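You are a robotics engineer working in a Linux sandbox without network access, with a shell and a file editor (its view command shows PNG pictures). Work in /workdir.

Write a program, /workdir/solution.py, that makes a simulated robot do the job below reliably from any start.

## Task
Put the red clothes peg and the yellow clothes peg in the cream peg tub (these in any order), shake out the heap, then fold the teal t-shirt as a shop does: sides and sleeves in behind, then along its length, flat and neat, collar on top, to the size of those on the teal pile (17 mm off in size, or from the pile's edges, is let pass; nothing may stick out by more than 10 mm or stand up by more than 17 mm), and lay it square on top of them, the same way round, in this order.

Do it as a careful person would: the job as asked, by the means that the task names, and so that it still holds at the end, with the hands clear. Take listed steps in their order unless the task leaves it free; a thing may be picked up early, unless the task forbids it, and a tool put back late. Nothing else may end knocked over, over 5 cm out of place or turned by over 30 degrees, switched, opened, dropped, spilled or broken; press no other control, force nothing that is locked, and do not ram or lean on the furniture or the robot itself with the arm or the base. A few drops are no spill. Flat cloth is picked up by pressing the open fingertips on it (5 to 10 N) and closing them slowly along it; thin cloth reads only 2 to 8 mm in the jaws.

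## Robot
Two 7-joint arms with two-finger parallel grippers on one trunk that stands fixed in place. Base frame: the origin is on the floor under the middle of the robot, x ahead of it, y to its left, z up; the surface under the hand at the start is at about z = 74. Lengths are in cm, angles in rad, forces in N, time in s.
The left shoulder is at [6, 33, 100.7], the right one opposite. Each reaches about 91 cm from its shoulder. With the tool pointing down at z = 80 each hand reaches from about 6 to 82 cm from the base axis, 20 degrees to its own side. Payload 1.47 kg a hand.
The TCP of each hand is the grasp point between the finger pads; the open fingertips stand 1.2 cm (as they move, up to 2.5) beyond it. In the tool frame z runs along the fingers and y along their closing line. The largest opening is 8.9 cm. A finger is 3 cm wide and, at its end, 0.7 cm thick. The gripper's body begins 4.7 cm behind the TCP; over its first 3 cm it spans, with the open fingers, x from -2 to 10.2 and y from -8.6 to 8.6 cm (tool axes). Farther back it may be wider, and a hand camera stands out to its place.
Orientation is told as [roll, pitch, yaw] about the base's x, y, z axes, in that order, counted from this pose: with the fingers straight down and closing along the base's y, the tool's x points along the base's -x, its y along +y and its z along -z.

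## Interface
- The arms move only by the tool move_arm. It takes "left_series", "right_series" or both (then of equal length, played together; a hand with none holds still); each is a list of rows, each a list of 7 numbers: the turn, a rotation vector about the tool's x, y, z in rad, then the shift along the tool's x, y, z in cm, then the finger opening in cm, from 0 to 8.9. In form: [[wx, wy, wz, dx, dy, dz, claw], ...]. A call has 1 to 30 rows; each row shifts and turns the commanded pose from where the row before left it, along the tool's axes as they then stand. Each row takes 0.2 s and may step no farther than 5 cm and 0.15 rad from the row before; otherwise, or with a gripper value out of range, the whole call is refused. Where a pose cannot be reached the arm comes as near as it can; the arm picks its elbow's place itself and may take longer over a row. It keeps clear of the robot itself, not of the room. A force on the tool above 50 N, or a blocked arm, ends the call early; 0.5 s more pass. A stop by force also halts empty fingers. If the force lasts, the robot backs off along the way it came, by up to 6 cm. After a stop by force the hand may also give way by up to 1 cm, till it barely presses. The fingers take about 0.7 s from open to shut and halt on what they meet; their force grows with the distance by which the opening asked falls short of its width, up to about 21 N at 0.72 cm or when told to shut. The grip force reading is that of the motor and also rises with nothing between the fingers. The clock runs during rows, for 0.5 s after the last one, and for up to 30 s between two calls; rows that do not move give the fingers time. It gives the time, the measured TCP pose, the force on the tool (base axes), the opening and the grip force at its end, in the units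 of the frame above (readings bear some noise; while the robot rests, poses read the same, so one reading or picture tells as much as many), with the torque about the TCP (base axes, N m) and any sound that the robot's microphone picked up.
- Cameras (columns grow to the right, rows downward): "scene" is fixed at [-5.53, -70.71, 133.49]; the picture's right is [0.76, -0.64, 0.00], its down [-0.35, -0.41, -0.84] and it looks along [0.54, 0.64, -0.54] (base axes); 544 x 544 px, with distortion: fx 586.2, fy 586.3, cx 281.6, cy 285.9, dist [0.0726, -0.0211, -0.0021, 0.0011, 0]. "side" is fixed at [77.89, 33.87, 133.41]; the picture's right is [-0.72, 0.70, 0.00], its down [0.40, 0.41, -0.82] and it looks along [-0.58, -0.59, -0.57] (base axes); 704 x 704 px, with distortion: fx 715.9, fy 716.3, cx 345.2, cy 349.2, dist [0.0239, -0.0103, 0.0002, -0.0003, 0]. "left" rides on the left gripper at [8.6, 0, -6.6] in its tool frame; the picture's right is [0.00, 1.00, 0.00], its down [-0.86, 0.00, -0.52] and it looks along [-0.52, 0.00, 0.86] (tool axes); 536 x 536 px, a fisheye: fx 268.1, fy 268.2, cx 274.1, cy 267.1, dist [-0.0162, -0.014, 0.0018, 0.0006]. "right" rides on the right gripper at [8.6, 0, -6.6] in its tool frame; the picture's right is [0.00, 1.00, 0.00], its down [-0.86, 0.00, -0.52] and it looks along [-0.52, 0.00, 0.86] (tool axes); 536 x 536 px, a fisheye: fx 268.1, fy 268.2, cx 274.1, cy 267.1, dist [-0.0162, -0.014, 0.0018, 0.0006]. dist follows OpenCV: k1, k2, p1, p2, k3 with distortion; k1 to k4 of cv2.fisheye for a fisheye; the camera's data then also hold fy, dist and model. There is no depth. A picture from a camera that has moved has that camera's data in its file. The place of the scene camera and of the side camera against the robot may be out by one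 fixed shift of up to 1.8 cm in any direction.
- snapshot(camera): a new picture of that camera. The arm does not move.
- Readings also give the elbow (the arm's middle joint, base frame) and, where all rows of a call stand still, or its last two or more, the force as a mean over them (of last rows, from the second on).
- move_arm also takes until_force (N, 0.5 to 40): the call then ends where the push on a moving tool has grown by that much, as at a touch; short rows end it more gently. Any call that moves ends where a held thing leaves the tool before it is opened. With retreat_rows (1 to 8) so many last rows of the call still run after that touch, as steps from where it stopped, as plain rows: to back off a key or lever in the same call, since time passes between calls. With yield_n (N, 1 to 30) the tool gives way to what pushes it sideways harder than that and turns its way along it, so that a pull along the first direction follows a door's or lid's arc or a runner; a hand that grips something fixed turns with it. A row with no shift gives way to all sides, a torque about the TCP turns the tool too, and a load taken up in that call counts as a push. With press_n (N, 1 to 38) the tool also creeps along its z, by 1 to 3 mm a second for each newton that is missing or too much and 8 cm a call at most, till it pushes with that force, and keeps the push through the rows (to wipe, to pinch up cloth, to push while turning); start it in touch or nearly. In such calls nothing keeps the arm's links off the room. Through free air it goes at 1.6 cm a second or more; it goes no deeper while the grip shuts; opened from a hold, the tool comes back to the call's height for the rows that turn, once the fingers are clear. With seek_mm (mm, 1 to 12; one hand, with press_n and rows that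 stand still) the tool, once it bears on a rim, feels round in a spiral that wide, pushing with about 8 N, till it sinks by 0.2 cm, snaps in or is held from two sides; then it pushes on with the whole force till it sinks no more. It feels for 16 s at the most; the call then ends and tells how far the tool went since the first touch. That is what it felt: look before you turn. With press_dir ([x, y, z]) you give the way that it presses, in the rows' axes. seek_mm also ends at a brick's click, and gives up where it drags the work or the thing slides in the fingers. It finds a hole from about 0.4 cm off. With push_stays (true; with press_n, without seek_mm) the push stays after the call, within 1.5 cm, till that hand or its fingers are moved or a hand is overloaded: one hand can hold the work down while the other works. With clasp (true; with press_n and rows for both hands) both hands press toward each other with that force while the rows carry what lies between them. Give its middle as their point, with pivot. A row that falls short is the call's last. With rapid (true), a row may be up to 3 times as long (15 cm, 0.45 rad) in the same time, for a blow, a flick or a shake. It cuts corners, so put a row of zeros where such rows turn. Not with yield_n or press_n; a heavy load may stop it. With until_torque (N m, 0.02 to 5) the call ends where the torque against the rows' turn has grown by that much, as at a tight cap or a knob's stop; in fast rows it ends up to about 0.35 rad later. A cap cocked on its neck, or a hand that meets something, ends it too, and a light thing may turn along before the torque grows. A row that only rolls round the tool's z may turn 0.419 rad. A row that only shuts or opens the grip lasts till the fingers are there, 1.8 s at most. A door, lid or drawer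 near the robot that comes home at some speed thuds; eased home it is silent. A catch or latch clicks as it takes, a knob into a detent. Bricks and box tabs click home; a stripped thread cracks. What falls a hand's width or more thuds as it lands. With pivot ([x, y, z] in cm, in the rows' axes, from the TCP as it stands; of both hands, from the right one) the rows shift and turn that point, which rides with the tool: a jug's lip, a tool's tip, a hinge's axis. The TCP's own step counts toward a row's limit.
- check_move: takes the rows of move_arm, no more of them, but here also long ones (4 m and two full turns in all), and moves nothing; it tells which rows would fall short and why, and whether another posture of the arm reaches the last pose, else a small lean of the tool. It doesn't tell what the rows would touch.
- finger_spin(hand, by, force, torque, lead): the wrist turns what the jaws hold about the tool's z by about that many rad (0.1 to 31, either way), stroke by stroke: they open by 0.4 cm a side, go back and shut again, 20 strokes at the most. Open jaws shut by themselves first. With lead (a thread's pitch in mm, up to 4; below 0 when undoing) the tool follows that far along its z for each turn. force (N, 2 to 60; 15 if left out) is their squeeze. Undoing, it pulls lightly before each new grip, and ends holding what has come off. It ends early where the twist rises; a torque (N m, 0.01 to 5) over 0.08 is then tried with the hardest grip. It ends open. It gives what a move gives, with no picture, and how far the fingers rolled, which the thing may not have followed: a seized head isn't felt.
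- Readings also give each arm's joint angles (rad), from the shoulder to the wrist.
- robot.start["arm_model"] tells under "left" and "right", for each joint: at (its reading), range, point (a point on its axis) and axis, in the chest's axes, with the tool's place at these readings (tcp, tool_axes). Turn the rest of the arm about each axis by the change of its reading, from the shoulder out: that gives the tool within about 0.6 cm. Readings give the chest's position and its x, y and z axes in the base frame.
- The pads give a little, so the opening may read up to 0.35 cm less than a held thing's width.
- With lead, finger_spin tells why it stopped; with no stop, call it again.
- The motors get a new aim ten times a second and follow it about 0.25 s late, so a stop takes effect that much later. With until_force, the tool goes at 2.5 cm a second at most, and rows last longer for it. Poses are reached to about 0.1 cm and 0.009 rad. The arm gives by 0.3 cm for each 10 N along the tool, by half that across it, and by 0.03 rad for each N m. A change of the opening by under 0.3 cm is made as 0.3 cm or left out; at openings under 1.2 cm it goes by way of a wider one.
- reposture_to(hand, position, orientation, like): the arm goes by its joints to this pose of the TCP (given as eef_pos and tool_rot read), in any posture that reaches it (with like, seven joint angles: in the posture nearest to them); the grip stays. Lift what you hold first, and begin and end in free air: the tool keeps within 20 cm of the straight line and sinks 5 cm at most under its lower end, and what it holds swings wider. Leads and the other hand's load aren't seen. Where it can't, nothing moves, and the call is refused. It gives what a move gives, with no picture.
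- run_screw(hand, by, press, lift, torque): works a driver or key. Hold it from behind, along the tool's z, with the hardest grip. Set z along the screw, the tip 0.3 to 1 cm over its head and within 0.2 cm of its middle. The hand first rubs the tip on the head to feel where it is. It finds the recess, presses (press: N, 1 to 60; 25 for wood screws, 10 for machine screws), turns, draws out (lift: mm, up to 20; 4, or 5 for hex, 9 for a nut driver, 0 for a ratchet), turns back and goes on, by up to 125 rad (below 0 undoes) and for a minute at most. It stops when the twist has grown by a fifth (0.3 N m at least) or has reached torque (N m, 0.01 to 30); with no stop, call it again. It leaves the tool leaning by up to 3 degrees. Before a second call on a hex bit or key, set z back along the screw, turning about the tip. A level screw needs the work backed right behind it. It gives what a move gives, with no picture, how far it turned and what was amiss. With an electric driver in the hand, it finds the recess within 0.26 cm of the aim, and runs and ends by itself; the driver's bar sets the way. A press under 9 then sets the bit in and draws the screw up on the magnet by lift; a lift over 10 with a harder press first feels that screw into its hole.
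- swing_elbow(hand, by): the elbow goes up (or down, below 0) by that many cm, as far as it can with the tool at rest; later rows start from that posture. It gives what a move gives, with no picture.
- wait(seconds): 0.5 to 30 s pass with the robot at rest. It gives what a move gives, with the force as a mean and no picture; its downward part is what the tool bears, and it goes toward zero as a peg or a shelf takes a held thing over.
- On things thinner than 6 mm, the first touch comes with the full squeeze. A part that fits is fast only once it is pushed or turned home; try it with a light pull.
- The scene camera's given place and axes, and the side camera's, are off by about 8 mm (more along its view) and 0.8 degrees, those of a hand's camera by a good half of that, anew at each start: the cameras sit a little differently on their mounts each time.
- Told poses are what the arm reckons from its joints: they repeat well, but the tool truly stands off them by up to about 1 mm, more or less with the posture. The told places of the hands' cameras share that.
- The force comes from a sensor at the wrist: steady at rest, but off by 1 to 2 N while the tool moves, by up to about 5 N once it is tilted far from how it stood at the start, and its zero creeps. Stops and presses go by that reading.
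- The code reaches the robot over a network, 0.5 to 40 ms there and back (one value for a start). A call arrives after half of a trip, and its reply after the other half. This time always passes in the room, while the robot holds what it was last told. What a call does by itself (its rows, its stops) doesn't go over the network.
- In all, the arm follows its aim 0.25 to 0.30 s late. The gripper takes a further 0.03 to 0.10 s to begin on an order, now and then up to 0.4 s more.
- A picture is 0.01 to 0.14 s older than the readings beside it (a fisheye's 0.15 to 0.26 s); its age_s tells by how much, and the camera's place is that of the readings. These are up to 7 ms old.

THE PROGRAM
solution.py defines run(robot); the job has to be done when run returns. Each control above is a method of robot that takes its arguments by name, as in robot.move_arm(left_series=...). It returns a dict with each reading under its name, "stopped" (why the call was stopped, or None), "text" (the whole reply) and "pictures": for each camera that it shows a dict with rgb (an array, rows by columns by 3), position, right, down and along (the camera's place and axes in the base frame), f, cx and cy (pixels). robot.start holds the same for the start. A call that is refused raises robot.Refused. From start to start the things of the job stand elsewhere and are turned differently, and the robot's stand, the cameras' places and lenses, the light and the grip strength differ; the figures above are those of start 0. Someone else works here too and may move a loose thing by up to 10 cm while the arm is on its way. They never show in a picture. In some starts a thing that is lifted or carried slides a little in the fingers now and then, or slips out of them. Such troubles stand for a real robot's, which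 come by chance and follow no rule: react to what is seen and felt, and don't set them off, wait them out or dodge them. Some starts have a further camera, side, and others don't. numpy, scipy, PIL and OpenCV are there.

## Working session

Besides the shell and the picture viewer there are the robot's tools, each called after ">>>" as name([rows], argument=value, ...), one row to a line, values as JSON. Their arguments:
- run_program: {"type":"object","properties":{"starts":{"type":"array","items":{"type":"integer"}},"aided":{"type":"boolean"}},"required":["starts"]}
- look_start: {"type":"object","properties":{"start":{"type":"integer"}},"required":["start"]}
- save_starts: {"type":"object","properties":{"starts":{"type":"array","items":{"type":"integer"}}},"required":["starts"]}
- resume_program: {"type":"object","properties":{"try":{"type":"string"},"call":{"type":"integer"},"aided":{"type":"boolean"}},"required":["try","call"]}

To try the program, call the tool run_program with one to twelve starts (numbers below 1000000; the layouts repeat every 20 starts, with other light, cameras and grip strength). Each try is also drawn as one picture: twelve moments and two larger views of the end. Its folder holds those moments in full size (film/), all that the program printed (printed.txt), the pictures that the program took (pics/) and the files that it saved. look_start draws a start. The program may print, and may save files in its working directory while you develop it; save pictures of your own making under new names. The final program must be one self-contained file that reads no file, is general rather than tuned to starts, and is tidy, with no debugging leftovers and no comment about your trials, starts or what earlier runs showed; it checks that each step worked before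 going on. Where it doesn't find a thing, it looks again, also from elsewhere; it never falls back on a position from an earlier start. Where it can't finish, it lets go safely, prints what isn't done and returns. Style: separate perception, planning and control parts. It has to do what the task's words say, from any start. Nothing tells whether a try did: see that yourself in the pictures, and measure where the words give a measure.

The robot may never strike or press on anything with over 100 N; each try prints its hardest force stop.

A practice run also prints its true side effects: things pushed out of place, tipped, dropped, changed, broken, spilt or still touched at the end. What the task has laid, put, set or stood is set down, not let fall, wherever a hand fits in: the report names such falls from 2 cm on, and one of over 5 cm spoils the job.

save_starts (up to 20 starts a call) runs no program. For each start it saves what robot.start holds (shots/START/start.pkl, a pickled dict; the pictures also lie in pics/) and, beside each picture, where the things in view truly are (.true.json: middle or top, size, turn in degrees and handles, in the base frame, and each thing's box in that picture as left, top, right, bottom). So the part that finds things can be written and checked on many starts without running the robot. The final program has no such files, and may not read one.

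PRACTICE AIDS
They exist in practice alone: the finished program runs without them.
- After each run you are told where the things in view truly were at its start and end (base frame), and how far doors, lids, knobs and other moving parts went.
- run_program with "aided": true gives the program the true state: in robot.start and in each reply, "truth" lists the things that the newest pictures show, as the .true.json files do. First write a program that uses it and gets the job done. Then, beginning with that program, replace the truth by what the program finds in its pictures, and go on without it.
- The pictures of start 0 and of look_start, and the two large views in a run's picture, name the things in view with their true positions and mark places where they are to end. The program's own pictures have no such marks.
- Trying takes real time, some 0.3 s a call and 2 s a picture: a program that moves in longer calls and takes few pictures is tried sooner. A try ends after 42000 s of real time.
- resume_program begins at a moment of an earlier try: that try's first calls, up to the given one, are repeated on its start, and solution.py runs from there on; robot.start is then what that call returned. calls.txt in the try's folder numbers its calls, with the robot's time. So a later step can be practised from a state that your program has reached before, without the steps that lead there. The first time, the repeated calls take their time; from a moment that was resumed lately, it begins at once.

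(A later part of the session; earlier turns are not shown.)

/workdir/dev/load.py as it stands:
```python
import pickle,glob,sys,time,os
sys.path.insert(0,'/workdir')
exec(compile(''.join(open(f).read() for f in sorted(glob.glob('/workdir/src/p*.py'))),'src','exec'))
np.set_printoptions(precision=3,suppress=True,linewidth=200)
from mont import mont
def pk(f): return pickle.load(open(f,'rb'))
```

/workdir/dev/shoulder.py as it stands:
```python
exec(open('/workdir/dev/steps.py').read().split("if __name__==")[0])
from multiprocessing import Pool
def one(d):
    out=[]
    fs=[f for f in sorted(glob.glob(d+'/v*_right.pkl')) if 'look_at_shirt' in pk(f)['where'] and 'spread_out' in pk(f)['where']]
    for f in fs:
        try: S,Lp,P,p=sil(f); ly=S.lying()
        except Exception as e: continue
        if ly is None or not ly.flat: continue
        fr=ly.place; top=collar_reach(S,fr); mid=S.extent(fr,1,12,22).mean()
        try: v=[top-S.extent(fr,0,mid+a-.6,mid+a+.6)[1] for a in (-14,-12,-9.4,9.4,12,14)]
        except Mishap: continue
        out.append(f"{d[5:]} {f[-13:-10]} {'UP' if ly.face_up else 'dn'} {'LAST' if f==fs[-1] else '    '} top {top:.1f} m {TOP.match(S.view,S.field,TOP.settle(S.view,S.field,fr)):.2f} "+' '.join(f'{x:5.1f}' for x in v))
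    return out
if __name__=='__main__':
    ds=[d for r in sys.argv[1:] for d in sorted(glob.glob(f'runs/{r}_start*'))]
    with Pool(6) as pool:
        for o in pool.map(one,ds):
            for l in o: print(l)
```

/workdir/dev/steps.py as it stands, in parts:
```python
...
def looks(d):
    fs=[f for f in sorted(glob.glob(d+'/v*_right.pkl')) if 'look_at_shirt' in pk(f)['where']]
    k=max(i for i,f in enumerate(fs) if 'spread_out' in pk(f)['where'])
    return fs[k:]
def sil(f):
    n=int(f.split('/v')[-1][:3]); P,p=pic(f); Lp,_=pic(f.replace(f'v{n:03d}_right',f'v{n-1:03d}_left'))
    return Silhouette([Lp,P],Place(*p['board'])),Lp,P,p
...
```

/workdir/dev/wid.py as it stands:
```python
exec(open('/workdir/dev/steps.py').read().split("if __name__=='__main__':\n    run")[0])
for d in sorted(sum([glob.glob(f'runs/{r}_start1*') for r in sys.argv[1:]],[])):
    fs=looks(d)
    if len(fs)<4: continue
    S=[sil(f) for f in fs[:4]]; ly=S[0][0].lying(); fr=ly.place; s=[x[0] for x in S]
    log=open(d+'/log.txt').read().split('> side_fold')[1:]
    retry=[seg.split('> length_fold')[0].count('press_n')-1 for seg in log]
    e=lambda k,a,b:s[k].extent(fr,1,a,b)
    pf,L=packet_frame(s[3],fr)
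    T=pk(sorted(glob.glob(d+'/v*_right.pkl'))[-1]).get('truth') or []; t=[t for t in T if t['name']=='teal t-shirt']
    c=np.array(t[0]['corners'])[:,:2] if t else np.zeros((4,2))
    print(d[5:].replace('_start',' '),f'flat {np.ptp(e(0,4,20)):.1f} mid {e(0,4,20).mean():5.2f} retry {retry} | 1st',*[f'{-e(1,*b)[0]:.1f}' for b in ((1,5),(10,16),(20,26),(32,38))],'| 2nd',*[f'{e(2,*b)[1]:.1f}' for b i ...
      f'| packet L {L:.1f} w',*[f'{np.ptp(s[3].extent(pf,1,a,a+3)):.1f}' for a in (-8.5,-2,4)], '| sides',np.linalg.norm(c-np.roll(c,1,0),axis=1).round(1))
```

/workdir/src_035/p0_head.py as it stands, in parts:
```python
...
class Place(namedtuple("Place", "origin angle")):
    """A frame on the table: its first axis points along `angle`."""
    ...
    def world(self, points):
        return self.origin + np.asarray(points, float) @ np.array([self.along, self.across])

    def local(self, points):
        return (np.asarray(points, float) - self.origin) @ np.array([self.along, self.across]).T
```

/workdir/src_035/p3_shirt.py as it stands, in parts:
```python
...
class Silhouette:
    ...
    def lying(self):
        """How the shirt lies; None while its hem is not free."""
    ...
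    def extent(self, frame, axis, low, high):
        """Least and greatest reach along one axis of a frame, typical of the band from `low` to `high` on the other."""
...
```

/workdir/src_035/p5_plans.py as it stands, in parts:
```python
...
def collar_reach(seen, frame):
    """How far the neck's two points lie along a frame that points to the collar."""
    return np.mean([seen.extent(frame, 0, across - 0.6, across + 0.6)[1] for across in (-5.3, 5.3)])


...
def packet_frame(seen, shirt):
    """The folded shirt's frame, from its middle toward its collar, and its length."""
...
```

```bash
cd /workdir; cat dev/steps.py | head -40; cat dev/seq.py; sed -i 's/Pool(6)/Pool(2)/' dev/shoulder.py; time python dev/shoulder.py 035 030
```

```text
"""steps.py run starts... : last four looks (flat, side 1, side 2, halved) + stack, in the shirt's frame"""
exec(open('/workdir/dev/tvs.py').read().split("if __name__")[0])
def looks(d):
    fs=[f for f in sorted(glob.glob(d+'/v*_right.pkl')) if 'look_at_shirt' in pk(f)['where']]
    k=max(i for i,f in enumerate(fs) if 'spread_out' in pk(f)['where'])
    return fs[k:]
def sil(f):
    n=int(f.split('/v')[-1][:3]); P,p=pic(f); Lp,_=pic(f.replace(f'v{n:03d}_right',f'v{n-1:03d}_left'))
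    return Silhouette([Lp,P],Place(*p['board'])),Lp,P,p
def view(fr,Lp,P,p,a0,a1,w,z=74.6,res=.1):
    u,v=np.meshgrid(np.arange(a1,a0,-res),np.arange(w,-w,-res),indexing='ij'); W=fr.world(np.stack([u,v],-1)); W3=np.dstack([W,np.full_like(u,z)])
    ims=[cv2.remap(Q.rgb,Q.pixels(W3).astype(np.float32),None,cv2.INTER_CUBIC)[...,::-1].astype(np.float32)*130/np.median(Q.rgb[Q.usable()>0].max(-1)) for Q in (Lp,P)]
    im=enh(np.where((W[...,1]>(Lp.position[1]+P.position[1])/2)[...,None],ims[0],ims[1]))
    q=lambda x,y:(int((w-y)/res),int((a1-x)/res))
    for s in (1,-1): cv2.line(im,q(a0,s*9.45),q(a1,s*9.45),(0,0,255),1)
    for t in p.get('truth') or []:
        if t['name']=='teal t-shirt':
            for c,col in zip(t['own_corners']+[t['neck']],[(0,0,255),(0,0,255),(255,0,255),(255,0,255),(255,255,255)]): cv2.circle(im,q(*fr.local(c[:2])),4,col,1)
    return im
if __name__=='__main__':
    run=sys.argv[1]; rows=[]
    for s in sys.argv[2:]:
        d=f'runs/{run}_start{s}'; fs=looks(d); S=[sil(f) for f in fs[:4]]; fr=S[0][0].lying().place
        ims=[view(fr,*x[1:],-2,47,w) for x,w in zip(S,(25,25,14,14))]
        row=np.hstack(ims); cv2.putText(row,f'{run}_{s}',(3,22),0,.8,(0,0,0),2); rows.append(row)
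    im=np.vstack(rows); k=min(1,1500/im.shape[0]); cv2.imwrite('pics/t.png',cv2.resize(im,None,fx=k,fy=k,interpolation=cv2.INTER_AREA))
import glob,re,sys
for d in sorted(glob.glob(f'runs/{sys.argv[1]}_start*')):
    out=[]; last=''
    for l in open(d+'/log.txt'):
        if '> lying' in l:
            m=re.search(r"\('(\w+)', '(\w+)', ([\d.]+), array\(\[ *([-\d.]+)",l)
            out.append(f"{m[1]}-{m[2]}{float(m[3]):.0f}@{float(m[4]):.0f}" if m else '.')
        elif '> hands_would_cross' in l and 'TURN' in l: out.append('T')
        elif '> end_pinches' in l: out.append('S')
        elif '> sleeve_pinches' in l and out[-1]!='V': out.append('V')
        elif '> shoulders_smooth False' in l: out.append('pleat')
        elif 'Mishap' in l: out.append('!'+l.split("'")[1])
        elif '> side_fold' in l: out.append('F')
        elif '> packet_is_neat' in l: out.append('neat' if 'True' in l else 'NOTNEAT')
        elif '> overhang' in l: out.append(f'ov{float(l.split()[-1]):.2f}')
        elif l.startswith(('END','TIMEOUT')): out.append(l.strip())
    print(d[5:],' '.join(out))
035_start132 066 dn      top 42.5 m 0.81   5.1   3.7   1.6   1.6   2.6   3.5
035_start132 098 dn LAST top 41.6 m 0.88   4.4   3.2   2.0   2.2   3.4   4.3
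035_start134 067 dn      top 42.8 m 0.83   4.4   3.6   2.5   2.2   3.0   3.9
035_start134 131 dn LAST top 42.3 m 0.91   4.1   3.0   2.0   1.7   2.8   3.8
035_start141 051 dn LAST top 43.4 m 0.87   4.9   4.3   3.1   1.5   3.0   3.6
035_start143 099 dn      top 42.6 m 0.92   5.0   3.7   2.3   1.9   3.0   3.9
035_start143 132 dn LAST top 43.7 m 0.90   4.8   3.7   2.4   1.6   2.8   3.7
035_start145 052 dn LAST top 43.4 m 0.89   4.4   3.8   2.4   1.5   2.7   3.6
035_start148 066 dn      top 43.2 m 0.88   4.5   3.9   2.7   2.2   3.3   4.3
035_start148 098 dn      top 43.4 m 0.90   4.8   3.6   2.2   2.0   3.1   4.1
035_start148 130 dn LAST top 42.7 m 0.91   4.0   2.9   1.8   2.0   3.2   4.2
035_start151 098 dn      top 43.6 m 0.90   5.0   3.8   2.4   1.9   2.9   4.1
035_start151 130 dn      top 43.3 m 0.92   4.9   3.6   2.1   1.9   3.1   4.0
035_start151 162 dn LAST top 43.3 m 0.92   4.4   3.3   2.1   1.9   3.1   4.1
035_start152 066 dn      top 43.7 m 0.88   4.9   3.7   2.4   2.1   3.4   4.2
035_start152 098 dn      top 44.3 m 0.91   4.8   3.6   2.2   2.0   3.1   4.2
035_start152 130 dn      top 44.3 m 0.90   5.0   3.7   2.1   2.4   3.5   4.4
035_start152 162 dn      top 43.7 m 0.91   5.1   3.6   2.0   1.9   3.3   4.0
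035_start152 194 dn LAST top 44.2 m 0.92   4.7   3.5   2.3   2.3   3.6   4.5
035_start153 067 dn      top 43.4 m 0.85   4.1   3.2   2.3   2.0   2.9   3.8
035_start153 100 dn      top 43.5 m 0.90   4.6   3.4   2.0   1.7   2.7   3.7
035_start153 132 dn LAST top 43.4 m 0.90   4.2   3.1   2.0   1.8   3.0   4.0
035_start154 067 dn      top 42.6 m 0.82   4.0   3.3   2.0   1.4   2.4   3.2
035_start154 099 dn      top 43.1 m 0.93   4.5   3.1   2.0   1.8   2.9   3.6
035_start154 131 dn LAST top 43.1 m 0.90   3.7   2.7   1.6   2.3   3.5   4.1
035_start171 065 dn      top 43.4 m 0.85   4.6   3.7   2.4   2.4   3.2   4.2
035_start171 097 dn      top 43.5 m 0.89   4.9   3.7   2.4   2.1   3.2   4.1
035_start171 129 dn      top 43.2 m 0.91   5.0   3.6   2.3   1.7   2.8   3.9
035_start171 161 dn      top 43.1 m 0.90   4.8   3.3   2.0   1.7   2.8   3.8
035_start171 193 dn      top 42.4 m 0.91   5.0   3.6   2.2   1.7   3.0   4.0
035_start171 225 dn LAST top 42.5 m 0.93   4.7   3.4   1.9   1.5   2.8   3.7
035_start174 066 dn      top 43.8 m 0.87   4.4   3.5   2.6   2.1   3.0   3.8
035_start174 098 dn LAST top 44.0 m 0.90   4.5   3.5   2.4   1.7   2.7   3.6
030_start120 080 dn LAST top 43.3 m 0.90   4.4   3.6   2.7   1.9   3.0   3.7
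030_start122 080 dn LAST top 42.5 m 0.90   4.5   3.7   2.7   1.5   2.7   3.4
030_start123 117 dn LAST top 43.4 m 0.93   4.1   3.3   2.2   1.7   2.9   3.9
030_start126 079 dn LAST top 43.1 m 0.89   4.8   4.0   2.7   1.8   3.5   3.7
030_start127 080 dn LAST top 43.3 m 0.88   4.7   3.9   2.9   1.7   2.9   3.6
030_start132 093 dn LAST top 43.0 m 0.80   6.4   4.6   2.2   2.0   3.1   4.1
030_start133 093 dn LAST top 43.5 m 0.90   3.9   3.3   1.9   2.0   2.8   3.9
030_start134 092 dn LAST top 42.6 m 0.86   5.5   4.1   2.4   1.9   3.0   3.9
030_start135 079 dn LAST top 43.4 m 0.91   4.3   3.6   2.6   1.5   2.7   3.7
030_start136 092 dn LAST top 43.1 m 0.84   4.3   3.5   2.4   2.2   3.2   4.1
030_start138 079 UP      top 43.5 m 0.89   4.3   3.4   2.2   2.6   3.7   4.5
030_start138 105 dn LAST top 43.3 m 0.86   4.5   3.6   2.5   2.1   3.6   4.2
030_start139 079 dn LAST top 43.5 m 0.84   4.0   3.2   2.4   1.2   2.3   3.2
real	0m7.667s
user	0m12.166s
sys	0m2.034s
```

```bash
cd /workdir; python dev/wid.py 030 035; python dev/edges.py 035 151 153 154 132 134 152 143 148 171 174 141 145
```

```text
030 120 flat 31.6 mid -0.06 retry [0, 0] | 1st 8.7 9.2 9.0 9.1 | 2nd 8.4 8.7 8.8 8.8 | 1st after 8.7 9.2 8.9 9.1 | packet L 22.0 w 18.2 18.1 17.5 | sides [17.4 17.2 14.5 16.6]
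030 122 flat 31.7 mid  0.09 retry [0, 0] | 1st 8.8 8.9 8.8 8.8 | 2nd 8.9 8.9 8.5 8.2 | 1st after 8.6 8.9 8.8 8.8 | packet L 21.2 w 18.2 17.9 17.8 | sides [20.4 18.5 20.5 16.7]
030 123 flat 31.4 mid  0.18 retry [0, 0] | 1st 8.3 9.0 9.3 9.7 | 2nd 8.5 8.7 8.6 8.5 | 1st after 8.3 9.0 9.2 9.7 | packet L 21.7 w 18.0 17.7 17.0 | sides [13.8 17.7 12.5 16.3]
030 126 flat 31.1 mid  0.12 retry [0, 0] | 1st 8.9 9.0 8.8 8.7 | 2nd 9.1 9.5 9.4 9.1 | 1st after 8.9 9.0 8.8 8.7 | packet L 21.4 w 18.5 18.6 18.2 | sides [15.8 17.3 16.9 13.3]
030 127 flat 31.7 mid -0.14 retry [0, 0] | 1st 9.4 9.4 9.2 9.2 | 2nd 8.9 9.0 9.0 8.8 | 1st after 9.3 9.4 9.2 9.2 | packet L 21.7 w 18.6 18.7 18.6 | sides [20.8 18.8 21.1 16.3]
030 132 flat 30.4 mid  0.27 retry [0, 0] | 1st 8.8 9.1 9.7 10.1 | 2nd 8.7 8.5 8.2 8.4 | 1st after 8.8 9.1 9.7 10.1 | packet L 21.0 w 18.0 18.9 18.3 | sides [19.5 18.3 20.7 15.5]
030 133 flat 31.3 mid -0.00 retry [0, 0] | 1st 8.5 8.9 9.0 9.0 | 2nd 9.2 9.3 9.0 9.1 | 1st after 8.5 8.9 9.0 9.0 | packet L 22.5 w 18.8 18.6 18.4 | sides [19.7 21.3 17.6 20.7]
030 134 flat 31.3 mid -0.34 retry [0, 0] | 1st 9.5 9.7 9.9 9.5 | 2nd 9.1 8.9 8.5 8.2 | 1st after 9.3 9.6 9.9 9.2 | packet L 21.4 w 19.0 20.0 18.3 | sides [18.5 20.5 17.8 14.8]
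030 135 flat 31.7 mid -0.22 retry [0, 0] | 1st 9.4 9.5 9.0 8.9 | 2nd 9.2 9.1 8.9 8.6 | 1st after 9.4 9.5 9.0 8.8 | packet L 21.6 w 18.5 18.6 18.6 | sides [21.  18.5 21.4 16.6]
030 136 flat 30.7 mid  0.38 retry [0, 0] | 1st 9.2 9.1 9.2 9.2 | 2nd 8.2 8.5 8.7 8.6 | 1st after 9.2 9.1 9.2 9.1 | packet L 21.0 w 18.0 18.3 18.0 | sides [17.  15.6 16.9 14.5]
030 139 flat 30.6 mid -0.08 retry [0, 0] | 1st 9.1 9.7 9.7 9.4 | 2nd 8.8 9.1 9.0 8.8 | 1st after 9.0 9.7 9.6 9.3 | packet L 21.6 w 19.2 18.5 17.8 | sides [15.7 19.4 16.2 16.2]
035 132 flat 32.2 mid -0.14 retry [0, 1] | 1st 6.5 8.1 8.6 9.2 | 2nd 6.6 7.8 8.5 8.6 | 1st after 8.9 9.3 9.0 9.2 | packet L 20.7 w 17.3 17.1 17.2 | sides [19.1 17.4 19.6 17.2]
035 134 flat 32.0 mid -0.45 retry [0, 0] | 1st 7.9 8.6 8.5 8.5 | 2nd 7.7 8.5 8.9 8.9 | 1st after 8.2 8.6 8.4 8.4 | packet L 21.6 w 17.3 17.1 16.6 | sides [17.7 20.8 16.3 20.4]
035 141 flat 31.7 mid -0.13 retry [0, 0] | 1st 8.8 9.1 9.4 10.0 | 2nd 8.4 8.5 8.5 8.3 | 1st after 8.7 9.1 9.3 9.9 | packet L 21.0 w 17.6 17.9 17.7 | sides [17.6 20.6 18.2 18.6]
035 143 flat 32.1 mid -0.18 retry [0, 0] | 1st 8.2 8.7 8.7 8.8 | 2nd 7.0 8.2 8.8 9.0 | 1st after 9.1 9.0 8.7 8.7 | packet L 21.2 w 17.8 17.6 17.3 | sides [19.2 18.1 20.7 17.3]
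035 145 flat 31.7 mid -0.33 retry [0, 0] | 1st 8.7 9.2 9.2 9.3 | 2nd 7.5 8.3 8.6 8.8 | 1st after 8.7 9.2 9.4 9.3 | packet L 21.7 w 18.0 18.0 17.6 | sides [19.5 18.3 19.8 17.8]
035 148 flat 32.0 mid -0.02 retry [0, 0] | 1st 8.6 8.8 8.8 8.7 | 2nd 9.1 8.8 8.5 8.2 | 1st after 8.4 8.6 8.6 8.6 | packet L 20.9 w 17.5 17.8 17.4 | sides [20.6 17.4 20.3 16. ]
035 151 flat 31.9 mid  0.06 retry [0, 0] | 1st 8.3 8.4 8.4 8.5 | 2nd 8.8 9.0 9.2 9.1 | 1st after 8.0 8.3 8.3 8.5 | packet L 21.1 w 17.6 17.6 17.3 | sides [19.6 17.2 19.4 17.5]
035 152 flat 32.1 mid  0.11 retry [0, 0] | 1st 8.6 9.2 9.3 9.4 | 2nd 9.2 9.3 9.0 8.7 | 1st after 8.6 9.1 9.3 9.3 | packet L 21.2 w 18.5 18.3 17.9 | sides [18.8 18.8 20.  17.3]
035 153 flat 32.4 mid -0.08 retry [1, 1] | 1st 8.5 8.6 8.5 8.6 | 2nd 8.9 8.7 8.4 8.2 | 1st after 8.3 8.5 8.5 8.6 | packet L 21.8 w 16.9 17.3 17.1 | sides [16.6 20.5 17.2 20.1]
035 154 flat 32.4 mid  0.27 retry [1, 0] | 1st 9.2 8.9 8.6 8.5 | 2nd 8.1 8.4 8.5 8.7 | 1st after 9.0 9.1 8.8 8.5 | packet L 21.1 w 18.3 20.0 18.5 | sides [22.6 14.7 18.2 20.5]
035 171 flat 31.8 mid -0.34 retry [1, 1] | 1st 8.8 9.3 9.4 9.4 | 2nd 8.3 8.6 8.6 8.5 | 1st after 8.7 9.3 9.4 9.4 | packet L 21.8 w 17.8 18.0 17.8 | sides [20.4 17.9 21.  17.7]
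035 174 flat 31.5 mid -0.00 retry [0, 0] | 1st 9.4 9.7 9.6 9.6 | 2nd 9.3 9.4 9.2 9.1 | 1st after 9.2 9.6 9.6 9.5 | packet L 21.8 w 20.0 19.2 18.6 | sides [19.  19.8 18.6 19.6]
151 ['VAR 151']
    near -0.17/0.06@ -1.7  far -0.72/0.19@ -4.0  left  0.58/0.90@ -9.8  right  0.10/0.29@ -3.8 | shirt [([-0.8, 0.4], 81.9, None)] pile [[0.0, -0.3], [1.0, 0.2]]
    near -0.08/0.15@ -1.2  far -0.89/0.28@  5.6  left  0.47/0.57@ -2.2  right  0.09/0.36@ -4.6 | shirt [([-0.8, 0.4], 82.0, None)] pile [[0.0, -0.3], [1.0, 0.2]]
153 ['VAR 153']
    near  0.03/0.23@ -0.5  far -0.77/0.41@ -4.9  left  0.04/0.18@  8.0  right -0.11/0.23@  7.3 | shirt [([-0.9, 0.3], 82.0, None)] pile [[-0.4, -0.2], [0.7, -0.4]]
154 ['VAR 154']
    near  0.07/1.12@ -1.7  far -0.81/0.18@  5.8  left  1.19/2.68@ -6.7  right  0.60/1.68@ -3.9 | shirt [([-2.6, 2.4], 82.8, None)] pile [[-0.1, -0.3], [0.9, -0.4]]
    near  0.12/0.85@ -2.4  far -0.76/0.20@ -3.8  left  0.92/1.83@ -6.1  right  0.78/1.63@ -1.5 | shirt [([-2.5, 2.0], 83.3, None)] pile [[-0.0, -0.5], [0.9, -0.4]]
132 ['VAR 132']
    near -0.11/0.03@  1.2  far -1.35/0.09@  5.5  left -0.03/0.14@  3.9  right  0.11/0.36@ -7.7 | shirt [([-1.2, -0.4], 82.3, None)] pile [[-0.2, -0.2], [0.8, 0.1]]
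134 ['VAR 134']
    near -0.03/0.17@ -0.5  far -0.63/0.58@ -4.7  left -0.02/0.15@  8.7  right  0.16/0.40@ -4.1 | shirt [([-1.1, -0.1], 81.9, None)] pile [[-0.2, -0.3], [0.9, -0.4]]
152 ['VAR 152']
    near  0.08/0.26@ -2.3  far -0.56/0.18@  5.3  left  0.71/0.93@ -3.9  right  0.12/0.45@ -8.1 | shirt [([-0.6, -0.1], 81.9, None)] pile [[-0.3, -0.3], [0.7, 0.0]]
    near -0.08/0.07@ -3.5  far -0.41/0.18@  5.6  left  0.56/0.83@ -3.3  right  0.32/0.47@ -6.2 | shirt [([-0.6, 0.0], 81.9, None)] pile [[-0.3, -0.3], [0.7, 0.0]]
143 ['VAR 143']
    near -0.01/0.09@  2.3  far -0.71/0.14@ -5.5  left  0.26/0.51@-10.1  right  0.04/0.35@ -5.5 | shirt [([-0.8, 0.3], 82.0, None)] pile [[-0.0, -0.1], [1.0, 0.1]]
    near -0.11/0.06@  0.3  far -0.61/0.24@ -5.6  left  0.08/0.26@  6.1  right  0.18/0.45@ -5.7 | shirt [([-0.8, 0.3], 82.0, None)] pile [[-0.0, -0.1], [1.0, 0.1]]
148 ['VAR 148']
    near  0.07/0.29@ -1.3  far -1.02/0.31@ -3.6  left  0.23/0.61@  7.5  right -0.12/0.03@ -8.8 | shirt [([-1.1, 0.3], 82.0, None)] pile [[-0.2, -0.2], [1.1, 0.3]]
    near  0.06/0.25@ -0.6  far -1.08/0.09@ -3.8  left -0.01/0.20@ -4.6  right -0.00/0.14@  7.1 | shirt [([-1.1, 0.3], 82.0, None)] pile [[-0.2, -0.2], [1.1, 0.3]]
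171 ['VAR 171']
    near -0.07/0.15@ -2.1  far -0.31/0.55@  4.8  left  0.36/0.52@  8.0  right  0.23/0.35@  2.6 | shirt [([-0.9, -0.0], 81.7, None)] pile [[-0.2, -0.3], [0.8, 0.2]]
    near  0.03/0.15@ -3.0  far -0.38/0.45@  4.5  left -0.06/0.08@-10.6  right  0.25/0.37@  7.2 | shirt [([-0.9, -0.1], 81.7, None)] pile [[-0.2, -0.3], [0.8, 0.2]]
174 ['VAR 174']
    near -0.07/0.10@ -0.9  far -0.52/0.57@ -5.7  left  0.47/0.97@-10.0  right  1.04/1.70@ -7.4 | shirt [([-0.7, -0.1], 82.1, None)] pile [[-0.2, -0.2], [0.8, -0.3]]
    near -0.13/0.05@ -0.5  far -0.42/0.76@ -5.5  left  0.47/0.70@ -4.6  right  0.54/0.79@ -7.4 | shirt [([-0.7, -0.1], 82.1, None)] pile [[-0.2, -0.2], [0.8, -0.3]]
141 ['VAR 141']
    near -0.13/0.05@ -1.2  far -0.68/0.24@ -4.9  left  0.03/0.73@  7.5  right  0.40/0.63@ -3.4 | shirt [([-0.7, -0.1], 82.4, None)] pile [[-0.2, -0.2], [0.9, -0.5]]
    near -0.12/0.08@ -1.0  far -0.75/0.22@ -4.8  left  0.06/0.26@  7.0  right  0.22/0.35@  8.2 | shirt [([-0.7, -0.1], 82.5, None)] pile [[-0.2, -0.2], [0.9, -0.5]]
145 ['VAR 145']
    near  0.01/0.21@ -1.5  far -1.02/0.20@ -4.9  left  0.15/0.46@  5.8  right  0.36/0.53@ -9.7 | shirt [([-1.0, 0.0], 82.0, None)] pile [[-0.3, -0.3], [1.0, 0.5]]
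    near -0.08/0.13@ -1.8  far -1.01/0.30@ -4.9  left  0.17/0.36@ -6.0  right  0.21/0.31@ -2.6 | shirt [([-1.0, 0.0], 82.0, None)] pile [[-0.3, -0.2], [1.0, 0.5]]
```

```bash
cd /workdir; cat > /tmp/a.py <<'E'
exec(open('/workdir/dev/tvs.py').read().split("if __name__")[0])
d='runs/035_start151'
fs=sorted(glob.glob(d+'/v*_right.pkl'))
for f in fs[-3:]:
    p=pk(f); print(f,p['where'],p['position'])
    for t in p['truth']:
        if 'shirt' in t['name'] or 'fold' in t['name']: print('   ',t)
E
python /tmp/a.py; cat dev/tvs.py; cat dev/fin.py; cat dev/hmap.py
```

```text
runs/035_start151/v270_right.pkl ['stack', 'trace_pile', 'trace_pile'] [ 32.   -51.21 108.03]
    {'name': 'teal t-shirt', 'centre': [42.0, -41.5, 80.1], 'corners': [[32.5, -33.7, 79.1], [33.1, -50.9, 79.2], [52.5, -49.9, 80.7], [52.1, -32.4, 80.9]], 'top_z': 82.0, 'own_corners': [[51.8, -39.7, 79.8], [50.5, -43.3, 79.8], [43.5, -45.7, 80.1], [43.1, -37.7, 79.9]], 'lies_open': 0.27, 'neck': [53.1, -40.8, 79.1]}
    {'name': 'folded teal t-shirt', 'centre': [42.8, -42.2, 77.9], 'size': [18.9, 22.9, 2.1], 'yaw': -88.0, 'tilt': 0, 'foot_top_z': [76.9, 79.0]}
    {'name': 'folded teal t-shirt', 'centre': [43.8, -41.7, 75.8], 'size': [18.9, 22.9, 2.1], 'yaw': -90.0, 'tilt': 0, 'foot_top_z': [74.6, 77.0]}
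    {'name': 'plywood shirt board', 'centre': [43.1, -35.6, 74.4], 'size': [34.0, 26.0, 0.8], 'yaw': -89.0, 'tilt': 0, 'foot_top_z': [74.0, 74.8]}
runs/035_start151/v273_right.pkl ['stack', 'trace_pile', 'trace_pile'] [ 53.67 -32.56 108.06]
    {'name': 'teal t-shirt', 'centre': [42.0, -41.5, 80.1], 'corners': [[32.5, -33.7, 79.1], [33.1, -50.9, 79.2], [52.5, -49.9, 80.7], [52.1, -32.4, 80.9]], 'top_z': 82.0, 'own_corners': [[51.8, -39.7, 79.8], [50.5, -43.3, 79.8], [43.5, -45.7, 80.1], [43.1, -37.7, 79.9]], 'lies_open': 0.27, 'neck': [53.1, -40.8, 79.1]}
    {'name': 'folded teal t-shirt', 'centre': [42.8, -42.2, 77.9], 'size': [18.9, 22.9, 2.1], 'yaw': -88.0, 'tilt': 0, 'foot_top_z': [76.9, 79.0]}
    {'name': 'folded teal t-shirt', 'centre': [43.8, -41.7, 75.8], 'size': [18.9, 22.9, 2.1], 'yaw': -90.0, 'tilt': 0, 'foot_top_z': [74.6, 77.0]}
    {'name': 'plywood shirt board', 'centre': [43.1, -35.6, 74.4], 'size': [34.0, 26.0, 0.8], 'yaw': -89.0, 'tilt': 0, 'foot_top_z': [74.0, 74.8]}
runs/035_start151/v276_right.pkl ['stack', 'look_at_board'] [ 49.05 -35.79 112.07]
    {'name': 'teal t-shirt', 'centre': [42.0, -41.5, 80.1], 'corners': [[32.5, -33.7, 79.1], [33.1, -50.9, 79.2], [52.5, -49.9, 80.7], [52.1, -32.4, 80.9]], 'top_z': 82.0, 'own_corners': [[51.8, -39.7, 79.8], [50.5, -43.3, 79.8], [43.5, -45.7, 80.1], [43.1, -37.7, 79.9]], 'lies_open': 0.27, 'neck': [53.1, -40.8, 79.1]}
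    {'name': 'folded teal t-shirt', 'centre': [42.8, -42.2, 77.9], 'size': [18.9, 22.9, 2.1], 'yaw': -88.0, 'tilt': 0, 'foot_top_z': [76.9, 79.0]}
    {'name': 'folded teal t-shirt', 'centre': [43.8, -41.7, 75.8], 'size': [18.9, 22.9, 2.1], 'yaw': -90.0, 'tilt': 0, 'foot_top_z': [74.6, 77.0]}
    {'name': 'plywood shirt board', 'centre': [43.1, -35.6, 74.4], 'size': [34.0, 26.0, 0.8], 'yaw': -89.0, 'tilt': 0, 'foot_top_z': [74.0, 74.8]}
"""tvs.py size cols run/start:n ...  top views (n = number of the right snap; left is n-1)"""
exec(open('/workdir/dev/load.py').read())
def pic(f):
    p=pk(f); return Picture(p,p['mount'],p['gap']),p
def top(P,z,box,res):
    x0,x1,y0,y1=box
    x,y=np.meshgrid(np.arange(x1,x0,-res),np.arange(y1,y0,-res),indexing='ij')
    px=P.pixels(np.stack([x,y,np.full_like(x,z)],-1)).astype(np.float32)
    return cv2.remap(P.rgb,px,None,cv2.INTER_CUBIC)[...,::-1].copy(), cv2.remap(P.usable(),px,None,cv2.INTER_NEAREST)>0, y
def enh(im,g=1.0):
    return np.clip(255*(im/255.*1.45*g)**0.9,0,255).astype(np.uint8)
def tv(d,n,box=(16,78,-34,28),res=.14,z=74.4,truth=True,label=None):
    R,p=pic(f'{d}/v{n:03d}_right.pkl'); im,ok,y=top(R,z,box,res)
    f=f'{d}/v{n-1:03d}_left.pkl'
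    if os.path.exists(f):
        Lp,_=pic(f); a,oka,_=top(Lp,z,box,res); use=(y>(Lp.position[1]+R.position[1])/2)&oka|~ok
        g=np.median(im[ok&oka],0)/np.median(a[ok&oka],0); im[use]=np.clip(a*g,0,255)[use]
    im=enh(im,130/np.median(im[ok].max(-1)))
    for t in (p.get('truth') or []) if truth else []:
        if t['name']=='teal t-shirt' and 'own_corners' in t:
            for q,c in zip(t['own_corners']+[t['neck']],[(0,0,255),(0,0,255),(255,0,255),(255,0,255),(255,255,255)]):
                cv2.circle(im,(int((box[3]-q[1])/res),int((box[1]-q[0])/res)),4,c,1)
    cv2.putText(im,label or f"{d.split('/')[-1].replace('start','')}:{n}",(3,18),0,0.65,(0,0,0),2)
    return im
if __name__=='__main__':
    ims=[]
    for a in sys.argv[3:]:
        r,s,ns=a.split(':')
        ims+=[tv(f'runs/{r}_start{s}',int(n)) for n in ns.split(',')]
    mont(ims,size=int(sys.argv[1]),cols=int(sys.argv[2]))
"""fin.py run tag starts... : stack in the pile frame; tag = name in 'where' of the picture (last one is used)"""
exec(open('/workdir/dev/tvs.py').read().split("if __name__")[0])
run,tag=sys.argv[1:3]; ims=[]
for s in sys.argv[3:]:
    d=f'runs/{run}_start{s}'
    fs=[f for f in sorted(glob.glob(d+'/v*_right.pkl')) if tag in pk(f)['where']]
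    if not fs: continue
    P,p=pic(fs[-1]); T=p.get('truth') or []
    pile=[t for t in T if 'folded' in t['name'] and t['centre'][2]>77.3]
    if pile: c=np.array(pile[0]['centre'][:2]); a=np.radians(pile[0]['yaw']+90)
    else: c,a=pk(sorted(glob.glob(d+'/p*.pk'))[-1])['pile'][0]
    fr=Place(c,a); res=.06
    u,v=np.meshgrid(np.arange(15,-15,-res),np.arange(15,-15,-res),indexing='ij'); w=fr.world(np.stack([u,v],-1))
    im=cv2.remap(P.rgb,P.pixels(np.dstack([w,np.full_like(u,80.3)])).astype(np.float32),None,cv2.INTER_CUBIC)[...,::-1].copy()
    im=enh(im,130/np.median(P.rgb[P.usable()>0].max(-1)))
    q=lambda x,y:(int((15-y)/res),int((15-x)/res))
    cv2.rectangle(im,q(11.45,9.45),q(-11.45,-9.45),(0,0,255),1)
    cv2.putText(im,f'{run}_{s}',(3,22),0,.8,(0,0,0),2); ims.append(im)
    for t in T:
        if t['name']=='teal t-shirt': print(s,'corners',fr.local(np.array(t['corners'])[:,:2]).round(1).tolist(),'top',t['top_z'],'neck',fr.local(t['neck'][:2]).round(1),'hem',fr.local(np.array(t['own_corners'])[:2,:2]).round(1).tolist())
mont(ims,size=400,cols=4 if len(ims)>6 else 3)
"""hmap.py run starts: stereo height map of the stack"""
exec(open('/workdir/dev/tvs.py').read().split("if __name__")[0])
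run=sys.argv[1]; ims=[]; ims2=[]
for s in sys.argv[2:]:
    d=f'runs/{run}_start{s}'; fs=sorted(glob.glob(d+'/v*_right.pkl')); k=max(i for i,f in enumerate(fs) if 'trace_pile' in pk(f)['where'])
    Ps=[pic(f)[0] for f in fs[k-2:k+1]]; p=pk(fs[k]); c,a=pk(sorted(glob.glob(d+'/p*.pk'))[-1])['pile'][0]; fr=Place(c,a); res=.08
    u,v=np.meshgrid(np.arange(14,-14,-res),np.arange(14,-14,-res),indexing='ij'); w=fr.world(np.stack([u,v],-1)); zs=np.arange(78.5,85.5,.1); C=[]
    G=[np.log(cv2.GaussianBlur(P.rgb.astype(np.float32).mean(-1),(0,0),.9)+8) for P in Ps]
    for z in zs:
        I=[cv2.remap(g,P.pixels(np.dstack([w,np.full_like(u,z)])).astype(np.float32),None,cv2.INTER_LINEAR) for P,g in zip(Ps,G)]
        I=[i-cv2.GaussianBlur(i,(0,0),9) for i in I]; B=lambda x:cv2.GaussianBlur(x,(0,0),8)
        C.append(sum(B(I[i]*I[j])/np.sqrt(B(I[i]**2)*B(I[j]**2)+1e-9) for i,j in ((0,1),(0,2),(1,2)))/3)
    C=np.array(C); H=zs[C.argmax(0)]; q=C.max(0); inside=(abs(u)<10)&(abs(v)<8.3)
    im=cv2.applyColorMap(np.clip((H-79.5)/4.5*255,0,255).astype(np.uint8),cv2.COLORMAP_JET); im[q<.35]=0
    t=[t for t in p.get('truth') or [] if t['name']=='teal t-shirt']
    print(s,'median',np.median(H[inside&(q>.35)]).round(1),'p95',np.percentile(H[inside&(q>.5)],95).round(1),'truth top',t and t[0]['top_z'])
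    for uu in (8,5,2,-1,-4,-7,-9): print('   ',uu,[float(np.median(H[(abs(u-uu)<1)&(abs(v-vv)<1)]).round(1)) for vv in (7.5,5,2.5,0,-2.5,-5,-7.5)])
    cv2.putText(im,s,(3,22),0,.8,(255,255,255),2); ims.append(im)
    P=Ps[0]; ims2.append(enh(cv2.remap(P.rgb,P.pixels(np.dstack([w,np.full_like(u,81.8)])).astype(np.float32),None,cv2.INTER_CUBIC)[...,::-1].copy(),130/np.median(P.rgb[P.usable()>0].max(-1))))
mont(ims+ims2,size=350,cols=len(ims))
```

```bash
cd /workdir; cat > /tmp/a.py <<'E'
exec(open('/workdir/dev/steps.py').read().split("if __name__=='__main__':\n    run")[0])
for d in sorted(glob.glob('runs/035_start*'))+sorted(glob.glob('runs/030_start*')):
    fs=looks(d)
    if len(fs)<4: continue
    tt=lambda p:[t for t in p['truth'] if t['name']=='teal t-shirt'][0]
    S,_,_,p=sil(fs[0]); fr=S.lying().place; t=tt(p)
    s=f"{d[5:]} flat: top-neck {collar_reach(S,fr)-fr.local(t['neck'][:2])[0]:.1f} "
    S,_,_,p=sil(fs[3]); pf,L=packet_frame(S,fr); t=tt(p); c=pf.local(np.array(t['corners'])[:,:2])
    s+=f"| table L {L:.1f} top-neck {L/2-pf.local(t['neck'][:2])[0]:.1f} near corners {np.sort(c[:,0])[:2]+L/2} hem {(L/2-pf.local(np.array(t['own_corners'])[:2,:2])[:,0]).round(1)} "
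    T=pk([f for f in sorted(glob.glob(d+'/v*_right.pkl')) if 'trace_pile' in pk(f)['where']][-1])['truth']
    pl=[t for t in T if 'folded' in t['name'] and t['centre'][2]>77.3]
    if pl:
        P=Place(np.array(pl[0]['centre'][:2]),np.radians(pl[0]['yaw']+90)); t=[t for t in T if t['name']=='teal t-shirt'][0]; c=P.local(np.array(t['corners'])[:,:2])
        s+=f"| pile: neck {P.local(t['neck'][:2]).round(1)} near {np.sort(c[:,0])[:2].round(1)} across {np.sort(c[:,1]).round(1)}"
    print(s)
E
python /tmp/a.py
```

```text
035_start132 flat: top-neck 0.5 | table L 20.7 top-neck 0.7 near corners [0.131 0.236] hem [0.4 5.1] | pile: neck [ 9.7 -0.2] near [-10.5  -9.6] across [-8.9 -8.1  8.3  9.3]
035_start134 flat: top-neck 0.8 | table L 21.6 top-neck 0.5 near corners [0.251 0.331] hem [2.1 4.9] | pile: neck [10.6  0.4] near [-10.9 -10. ] across [-8.1 -8.1  8.2  9.6]
035_start141 flat: top-neck 0.9 | table L 21.0 top-neck -0.1 near corners [0.002 0.392] hem [0.6 2. ] | pile: neck [10.4  0.3] near [-10.3 -10. ] across [-8.9 -8.4  9.2  9.3]
035_start143 flat: top-neck 1.3 | table L 21.2 top-neck 0.2 near corners [0.185 0.627] hem [1.2 2.2] | pile: neck [10.5  0.1] near [-10.6  -9.5] across [-8.7 -8.3  9.   9.4]
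035_start145 flat: top-neck 1.0 | table L 21.7 top-neck 0.8 near corners [-0.024  0.342] hem [1.5 2.6] | pile: neck [10.2  0.4] near [-10.3 -10.3] across [-8.9 -8.8  8.9  9.5]
035_start148 flat: top-neck 0.8 | table L 20.9 top-neck 0.3 near corners [-0.117  0.747] hem [2.3 2.8] | pile: neck [10.1  1.3] near [-10.6 -10.4] across [-8.3 -7.3  8.7  9.1]
035_start151 flat: top-neck 1.1 | table L 21.1 top-neck 0.3 near corners [0.478 0.583] hem [1.1 2.4] | pile: neck [10.3  1. ] near [-10. -10.] across [-8.4 -8.   8.9  9.5]
035_start152 flat: top-neck 2.0 | table L 21.2 top-neck 0.3 near corners [0.897 1.106] hem [0.8 0.5] | pile: neck [10.4 -0.9] near [-9.8 -9.1] across [-8.6 -8.2  9.1 10.2]
035_start153 flat: top-neck 1.0 | table L 21.8 top-neck 0.9 near corners [-0.146  0.277] hem [2.7 3.8] | pile: neck [10.7  0.9] near [-10.5 -10.2] across [-8.1 -7.4  9.1  9.2]
035_start154 flat: top-neck 0.7 | table L 21.1 top-neck 0.4 near corners [-0.392 -0.237] hem [2.2 2.7] | pile: neck [10.7  1.6] near [-9.8 -6.6] across [-10.1  -8.1  10.   12.3]
035_start171 flat: top-neck 0.6 | table L 21.8 top-neck 0.7 near corners [0.023 0.217] hem [2.7 2.8] | pile: neck [10.9 -0.4] near [-10.7 -10.4] across [-8.9 -8.2  8.8  9.7]
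035_start174 flat: top-neck 1.0 | table L 21.8 top-neck 0.4 near corners [0.21  0.713] hem [2.5 2.3] | pile: neck [10.8 -0.1] near [-10.2  -9.9] across [-9.4 -9.   9.2 10. ]
030_start120 flat: top-neck 0.9 | table L 22.0 top-neck 0.6 near corners [0.228 0.584] hem [3.  4.8] | pile: neck [16.6 -2.2] near [1.3 4.4] across [-8.9 -7.5  6.4  9.5]
030_start122 flat: top-neck 0.8 | table L 21.2 top-neck 0.3 near corners [0.784 0.873] hem [1.4 2.9] | pile: neck [10.8  0.1] near [-10.   -9.9] across [-8.4 -8.   8.6 10.2]
030_start123 flat: top-neck 0.8 | table L 21.7 top-neck 0.7 near corners [0.574 0.613] hem [3.3 3.3] | pile: neck [14.4 -1.5] near [3.7 5.9] across [-7.9 -7.7  7.5  8.9]
030_start126 flat: top-neck 0.7 | table L 21.4 top-neck -0.2 near corners [0.056 0.123] hem [2.  3.1] | pile: neck [14.4 -4.6] near [1.4 7.9] across [-11.2  -3.5   4.4  10.8]
030_start127 flat: top-neck 0.7 | table L 21.7 top-neck 0.4 near corners [-0.037  0.214] hem [2.3 3.9] | pile: neck [10.3  0.6] near [-11.  -10.9] across [-8.6 -7.5  8.8 10.1]
030_start132 flat: top-neck 0.3 | table L 21.0 top-neck -0.5 near corners [0.232 0.593] hem [3.2 2.9] | pile: neck [10.   1.9] near [-10.9 -10.2] across [-7.7 -6.3  9.2 10.6]
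030_start133 flat: top-neck 1.0 | table L 22.5 top-neck -0.3 near corners [0.821 1.229] hem [5.2 4.9] | pile: neck [11.5  1.1] near [-11.  -10.3] across [-9.6 -7.7 10.  10.1]
030_start134 flat: top-neck 0.3 | table L 21.4 top-neck 0.2 near corners [-0.092  0.86 ] hem [4.2 4.5] | pile: neck [4.9 4.9] near [-11.9 -11.1] across [-8.7 -5.7  9.  11.9]
030_start135 flat: top-neck 0.9 | table L 21.6 top-neck 1.3 near corners [-0.275  0.175] hem [3.  4.3] | pile: neck [10.8  0.4] near [-11.  -10.6] across [-9.  -7.7  9.   9.5]
030_start136 flat: top-neck 0.3 | table L 21.0 top-neck 0.5 near corners [0.415 0.898] hem [3.5 3. ] | pile: neck [13.6 -4.2] near [3.1 4.3] across [-10.3  -7.3   6.2   9.6]
030_start139 flat: top-neck 0.7 | table L 21.6 top-neck 0.1 near corners [0.451 1.048] hem [2.3 2.6] | pile: neck [15.3 -2.9] near [2.6 6.3] across [-9.7 -9.   8.8 10. ]
```

```bash
cd /workdir; cat > /tmp/a.py <<'E'
exec(open('/workdir/dev/steps.py').read().split("if __name__=='__main__':\n    run")[0])
R=[]
for d in sorted(glob.glob('runs/035_start*'))+sorted(glob.glob('runs/030_start*')):
    fs=looks(d)
    if len(fs)<4: continue
    hs=1.4 if '035' in d else 2.0
    S0=sil(fs[0])[0]; fr=S0.lying().place; S=sil(fs[2])[0]; S3=sil(fs[3])[0]
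    hm=S.extent(fr,1,3,10).mean(); hem=S.extent(fr,0,hm-7,hm+7)[0]; top=collar_reach(S,fr); cr=(top-hs+hem)/2
    pf,L=packet_frame(S3,fr); a,b=fr.local(pf.world([[L/2,0],[-L/2,0]]))[:,0]
    cm=S.extent(fr,1,30,39).mean(); sh=[S.extent(fr,0,cm+s*7-1,cm+s*7+1)[1] for s in (-1,1)]
    print(f"{d[5:]} flat top {collar_reach(S0,fr):.1f} | hem {hem:5.2f} top {top:.1f} shoulders {sh[0]:.1f} {sh[1]:.1f} crease {cr:.1f} plan {top-cr:.1f} | L {L:.1f} diff {L-top+cr:.2f} collar at {a:5.2f} (plan {hem-hs:5.2f}) crease at {b:.1f} ({b-cr:.2f})")
    R.append((top-cr,L))
R=np.array(R); print(np.polyfit(*R.T,1),np.std(R[:,1]-R[:,0]),np.mean(R[:,1]-R[:,0]))
E
python /tmp/a.py
```

```text
035_start132 flat top 41.6 | hem -0.32 top 41.4 shoulders 40.1 40.3 crease 19.8 plan 21.6 | L 20.7 diff -0.85 collar at -1.54 (plan -1.72) crease at 19.2 (-0.67)
035_start134 flat top 42.3 | hem -0.37 top 42.1 shoulders 40.9 40.9 crease 20.1 plan 21.9 | L 21.6 diff -0.28 collar at -2.92 (plan -1.77) crease at 18.7 (-1.45)
035_start141 flat top 43.4 | hem  0.06 top 43.3 shoulders 40.9 43.1 crease 21.0 plan 22.3 | L 21.0 diff -1.33 collar at -0.75 (plan -1.34) crease at 20.2 (-0.74)
035_start143 flat top 43.7 | hem  0.25 top 43.5 shoulders 42.3 42.5 crease 21.2 plan 22.3 | L 21.2 diff -1.18 collar at -0.99 (plan -1.15) crease at 20.1 (-1.05)
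035_start145 flat top 43.4 | hem  0.20 top 43.4 shoulders 41.7 42.8 crease 21.1 plan 22.3 | L 21.7 diff -0.59 collar at -1.50 (plan -1.20) crease at 20.2 (-0.89)
035_start148 flat top 42.7 | hem -0.85 top 42.2 shoulders 41.3 41.4 crease 20.0 plan 22.2 | L 20.9 diff -1.31 collar at -2.93 (plan -2.25) crease at 18.0 (-1.99)
035_start151 flat top 43.3 | hem -0.33 top 42.9 shoulders 42.0 41.9 crease 20.6 plan 22.3 | L 21.1 diff -1.21 collar at -1.61 (plan -1.73) crease at 19.5 (-1.09)
035_start152 flat top 44.2 | hem -0.31 top 43.7 shoulders 42.6 42.7 crease 21.0 plan 22.7 | L 21.2 diff -1.56 collar at -0.75 (plan -1.71) crease at 20.4 (-0.60)
035_start153 flat top 43.4 | hem -0.46 top 43.2 shoulders 42.3 42.2 crease 20.7 plan 22.5 | L 21.8 diff -0.70 collar at -2.30 (plan -1.86) crease at 19.5 (-1.16)
035_start154 flat top 43.1 | hem -0.51 top 42.7 shoulders 41.9 41.7 crease 20.4 plan 22.3 | L 21.1 diff -1.16 collar at -2.18 (plan -1.91) crease at 19.0 (-1.43)
035_start171 flat top 42.5 | hem -0.69 top 42.4 shoulders 41.4 41.8 crease 20.2 plan 22.2 | L 21.8 diff -0.46 collar at -2.95 (plan -2.09) crease at 18.8 (-1.32)
035_start174 flat top 44.0 | hem  0.19 top 43.9 shoulders 42.6 43.1 crease 21.4 plan 22.6 | L 21.8 diff -0.75 collar at -1.65 (plan -1.21) crease at 20.2 (-1.20)
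030_start120 flat top 43.3 | hem -0.09 top 43.1 shoulders 41.3 42.5 crease 20.5 plan 22.6 | L 22.0 diff -0.63 collar at -2.86 (plan -2.09) crease at 19.1 (-1.41)
030_start122 flat top 42.5 | hem -0.40 top 42.3 shoulders 40.7 41.9 crease 20.0 plan 22.3 | L 21.2 diff -1.10 collar at -2.41 (plan -2.40) crease at 18.8 (-1.11)
030_start123 flat top 43.4 | hem -0.42 top 42.9 shoulders 41.4 42.3 crease 20.3 plan 22.7 | L 21.7 diff -1.02 collar at -2.70 (plan -2.42) crease at 18.9 (-1.30)
030_start126 flat top 43.1 | hem -0.38 top 43.1 shoulders 41.6 42.1 crease 20.4 plan 22.7 | L 21.4 diff -1.32 collar at -2.17 (plan -2.38) crease at 19.2 (-1.12)
030_start127 flat top 43.3 | hem -0.08 top 43.1 shoulders 41.3 42.5 crease 20.5 plan 22.6 | L 21.7 diff -0.85 collar at -2.41 (plan -2.08) crease at 19.3 (-1.18)
030_start132 flat top 43.0 | hem -0.31 top 42.8 shoulders 40.9 42.4 crease 20.3 plan 22.6 | L 21.0 diff -1.54 collar at -1.89 (plan -2.31) crease at 19.1 (-1.12)
030_start133 flat top 43.5 | hem -0.54 top 43.3 shoulders 42.1 42.3 crease 20.4 plan 22.9 | L 22.5 diff -0.40 collar at -3.19 (plan -2.54) crease at 19.3 (-1.06)
030_start134 flat top 42.6 | hem -0.68 top 42.4 shoulders 40.4 41.5 crease 19.8 plan 22.5 | L 21.4 diff -1.14 collar at -3.23 (plan -2.68) crease at 18.2 (-1.70)
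030_start135 flat top 43.4 | hem -0.35 top 43.0 shoulders 41.6 42.5 crease 20.3 plan 22.7 | L 21.6 diff -1.09 collar at -3.01 (plan -2.35) crease at 18.6 (-1.75)
030_start136 flat top 43.1 | hem -0.18 top 42.5 shoulders 40.7 41.9 crease 20.1 plan 22.3 | L 21.0 diff -1.34 collar at -2.03 (plan -2.18) crease at 18.9 (-1.19)
030_start139 flat top 43.5 | hem  0.06 top 43.2 shoulders 41.6 43.1 crease 20.6 plan 22.6 | L 21.6 diff -0.98 collar at -1.80 (plan -1.94) crease at 19.8 (-0.85)
[0.791 3.69 ] 0.3510343035574905 -0.9914561198705042
```

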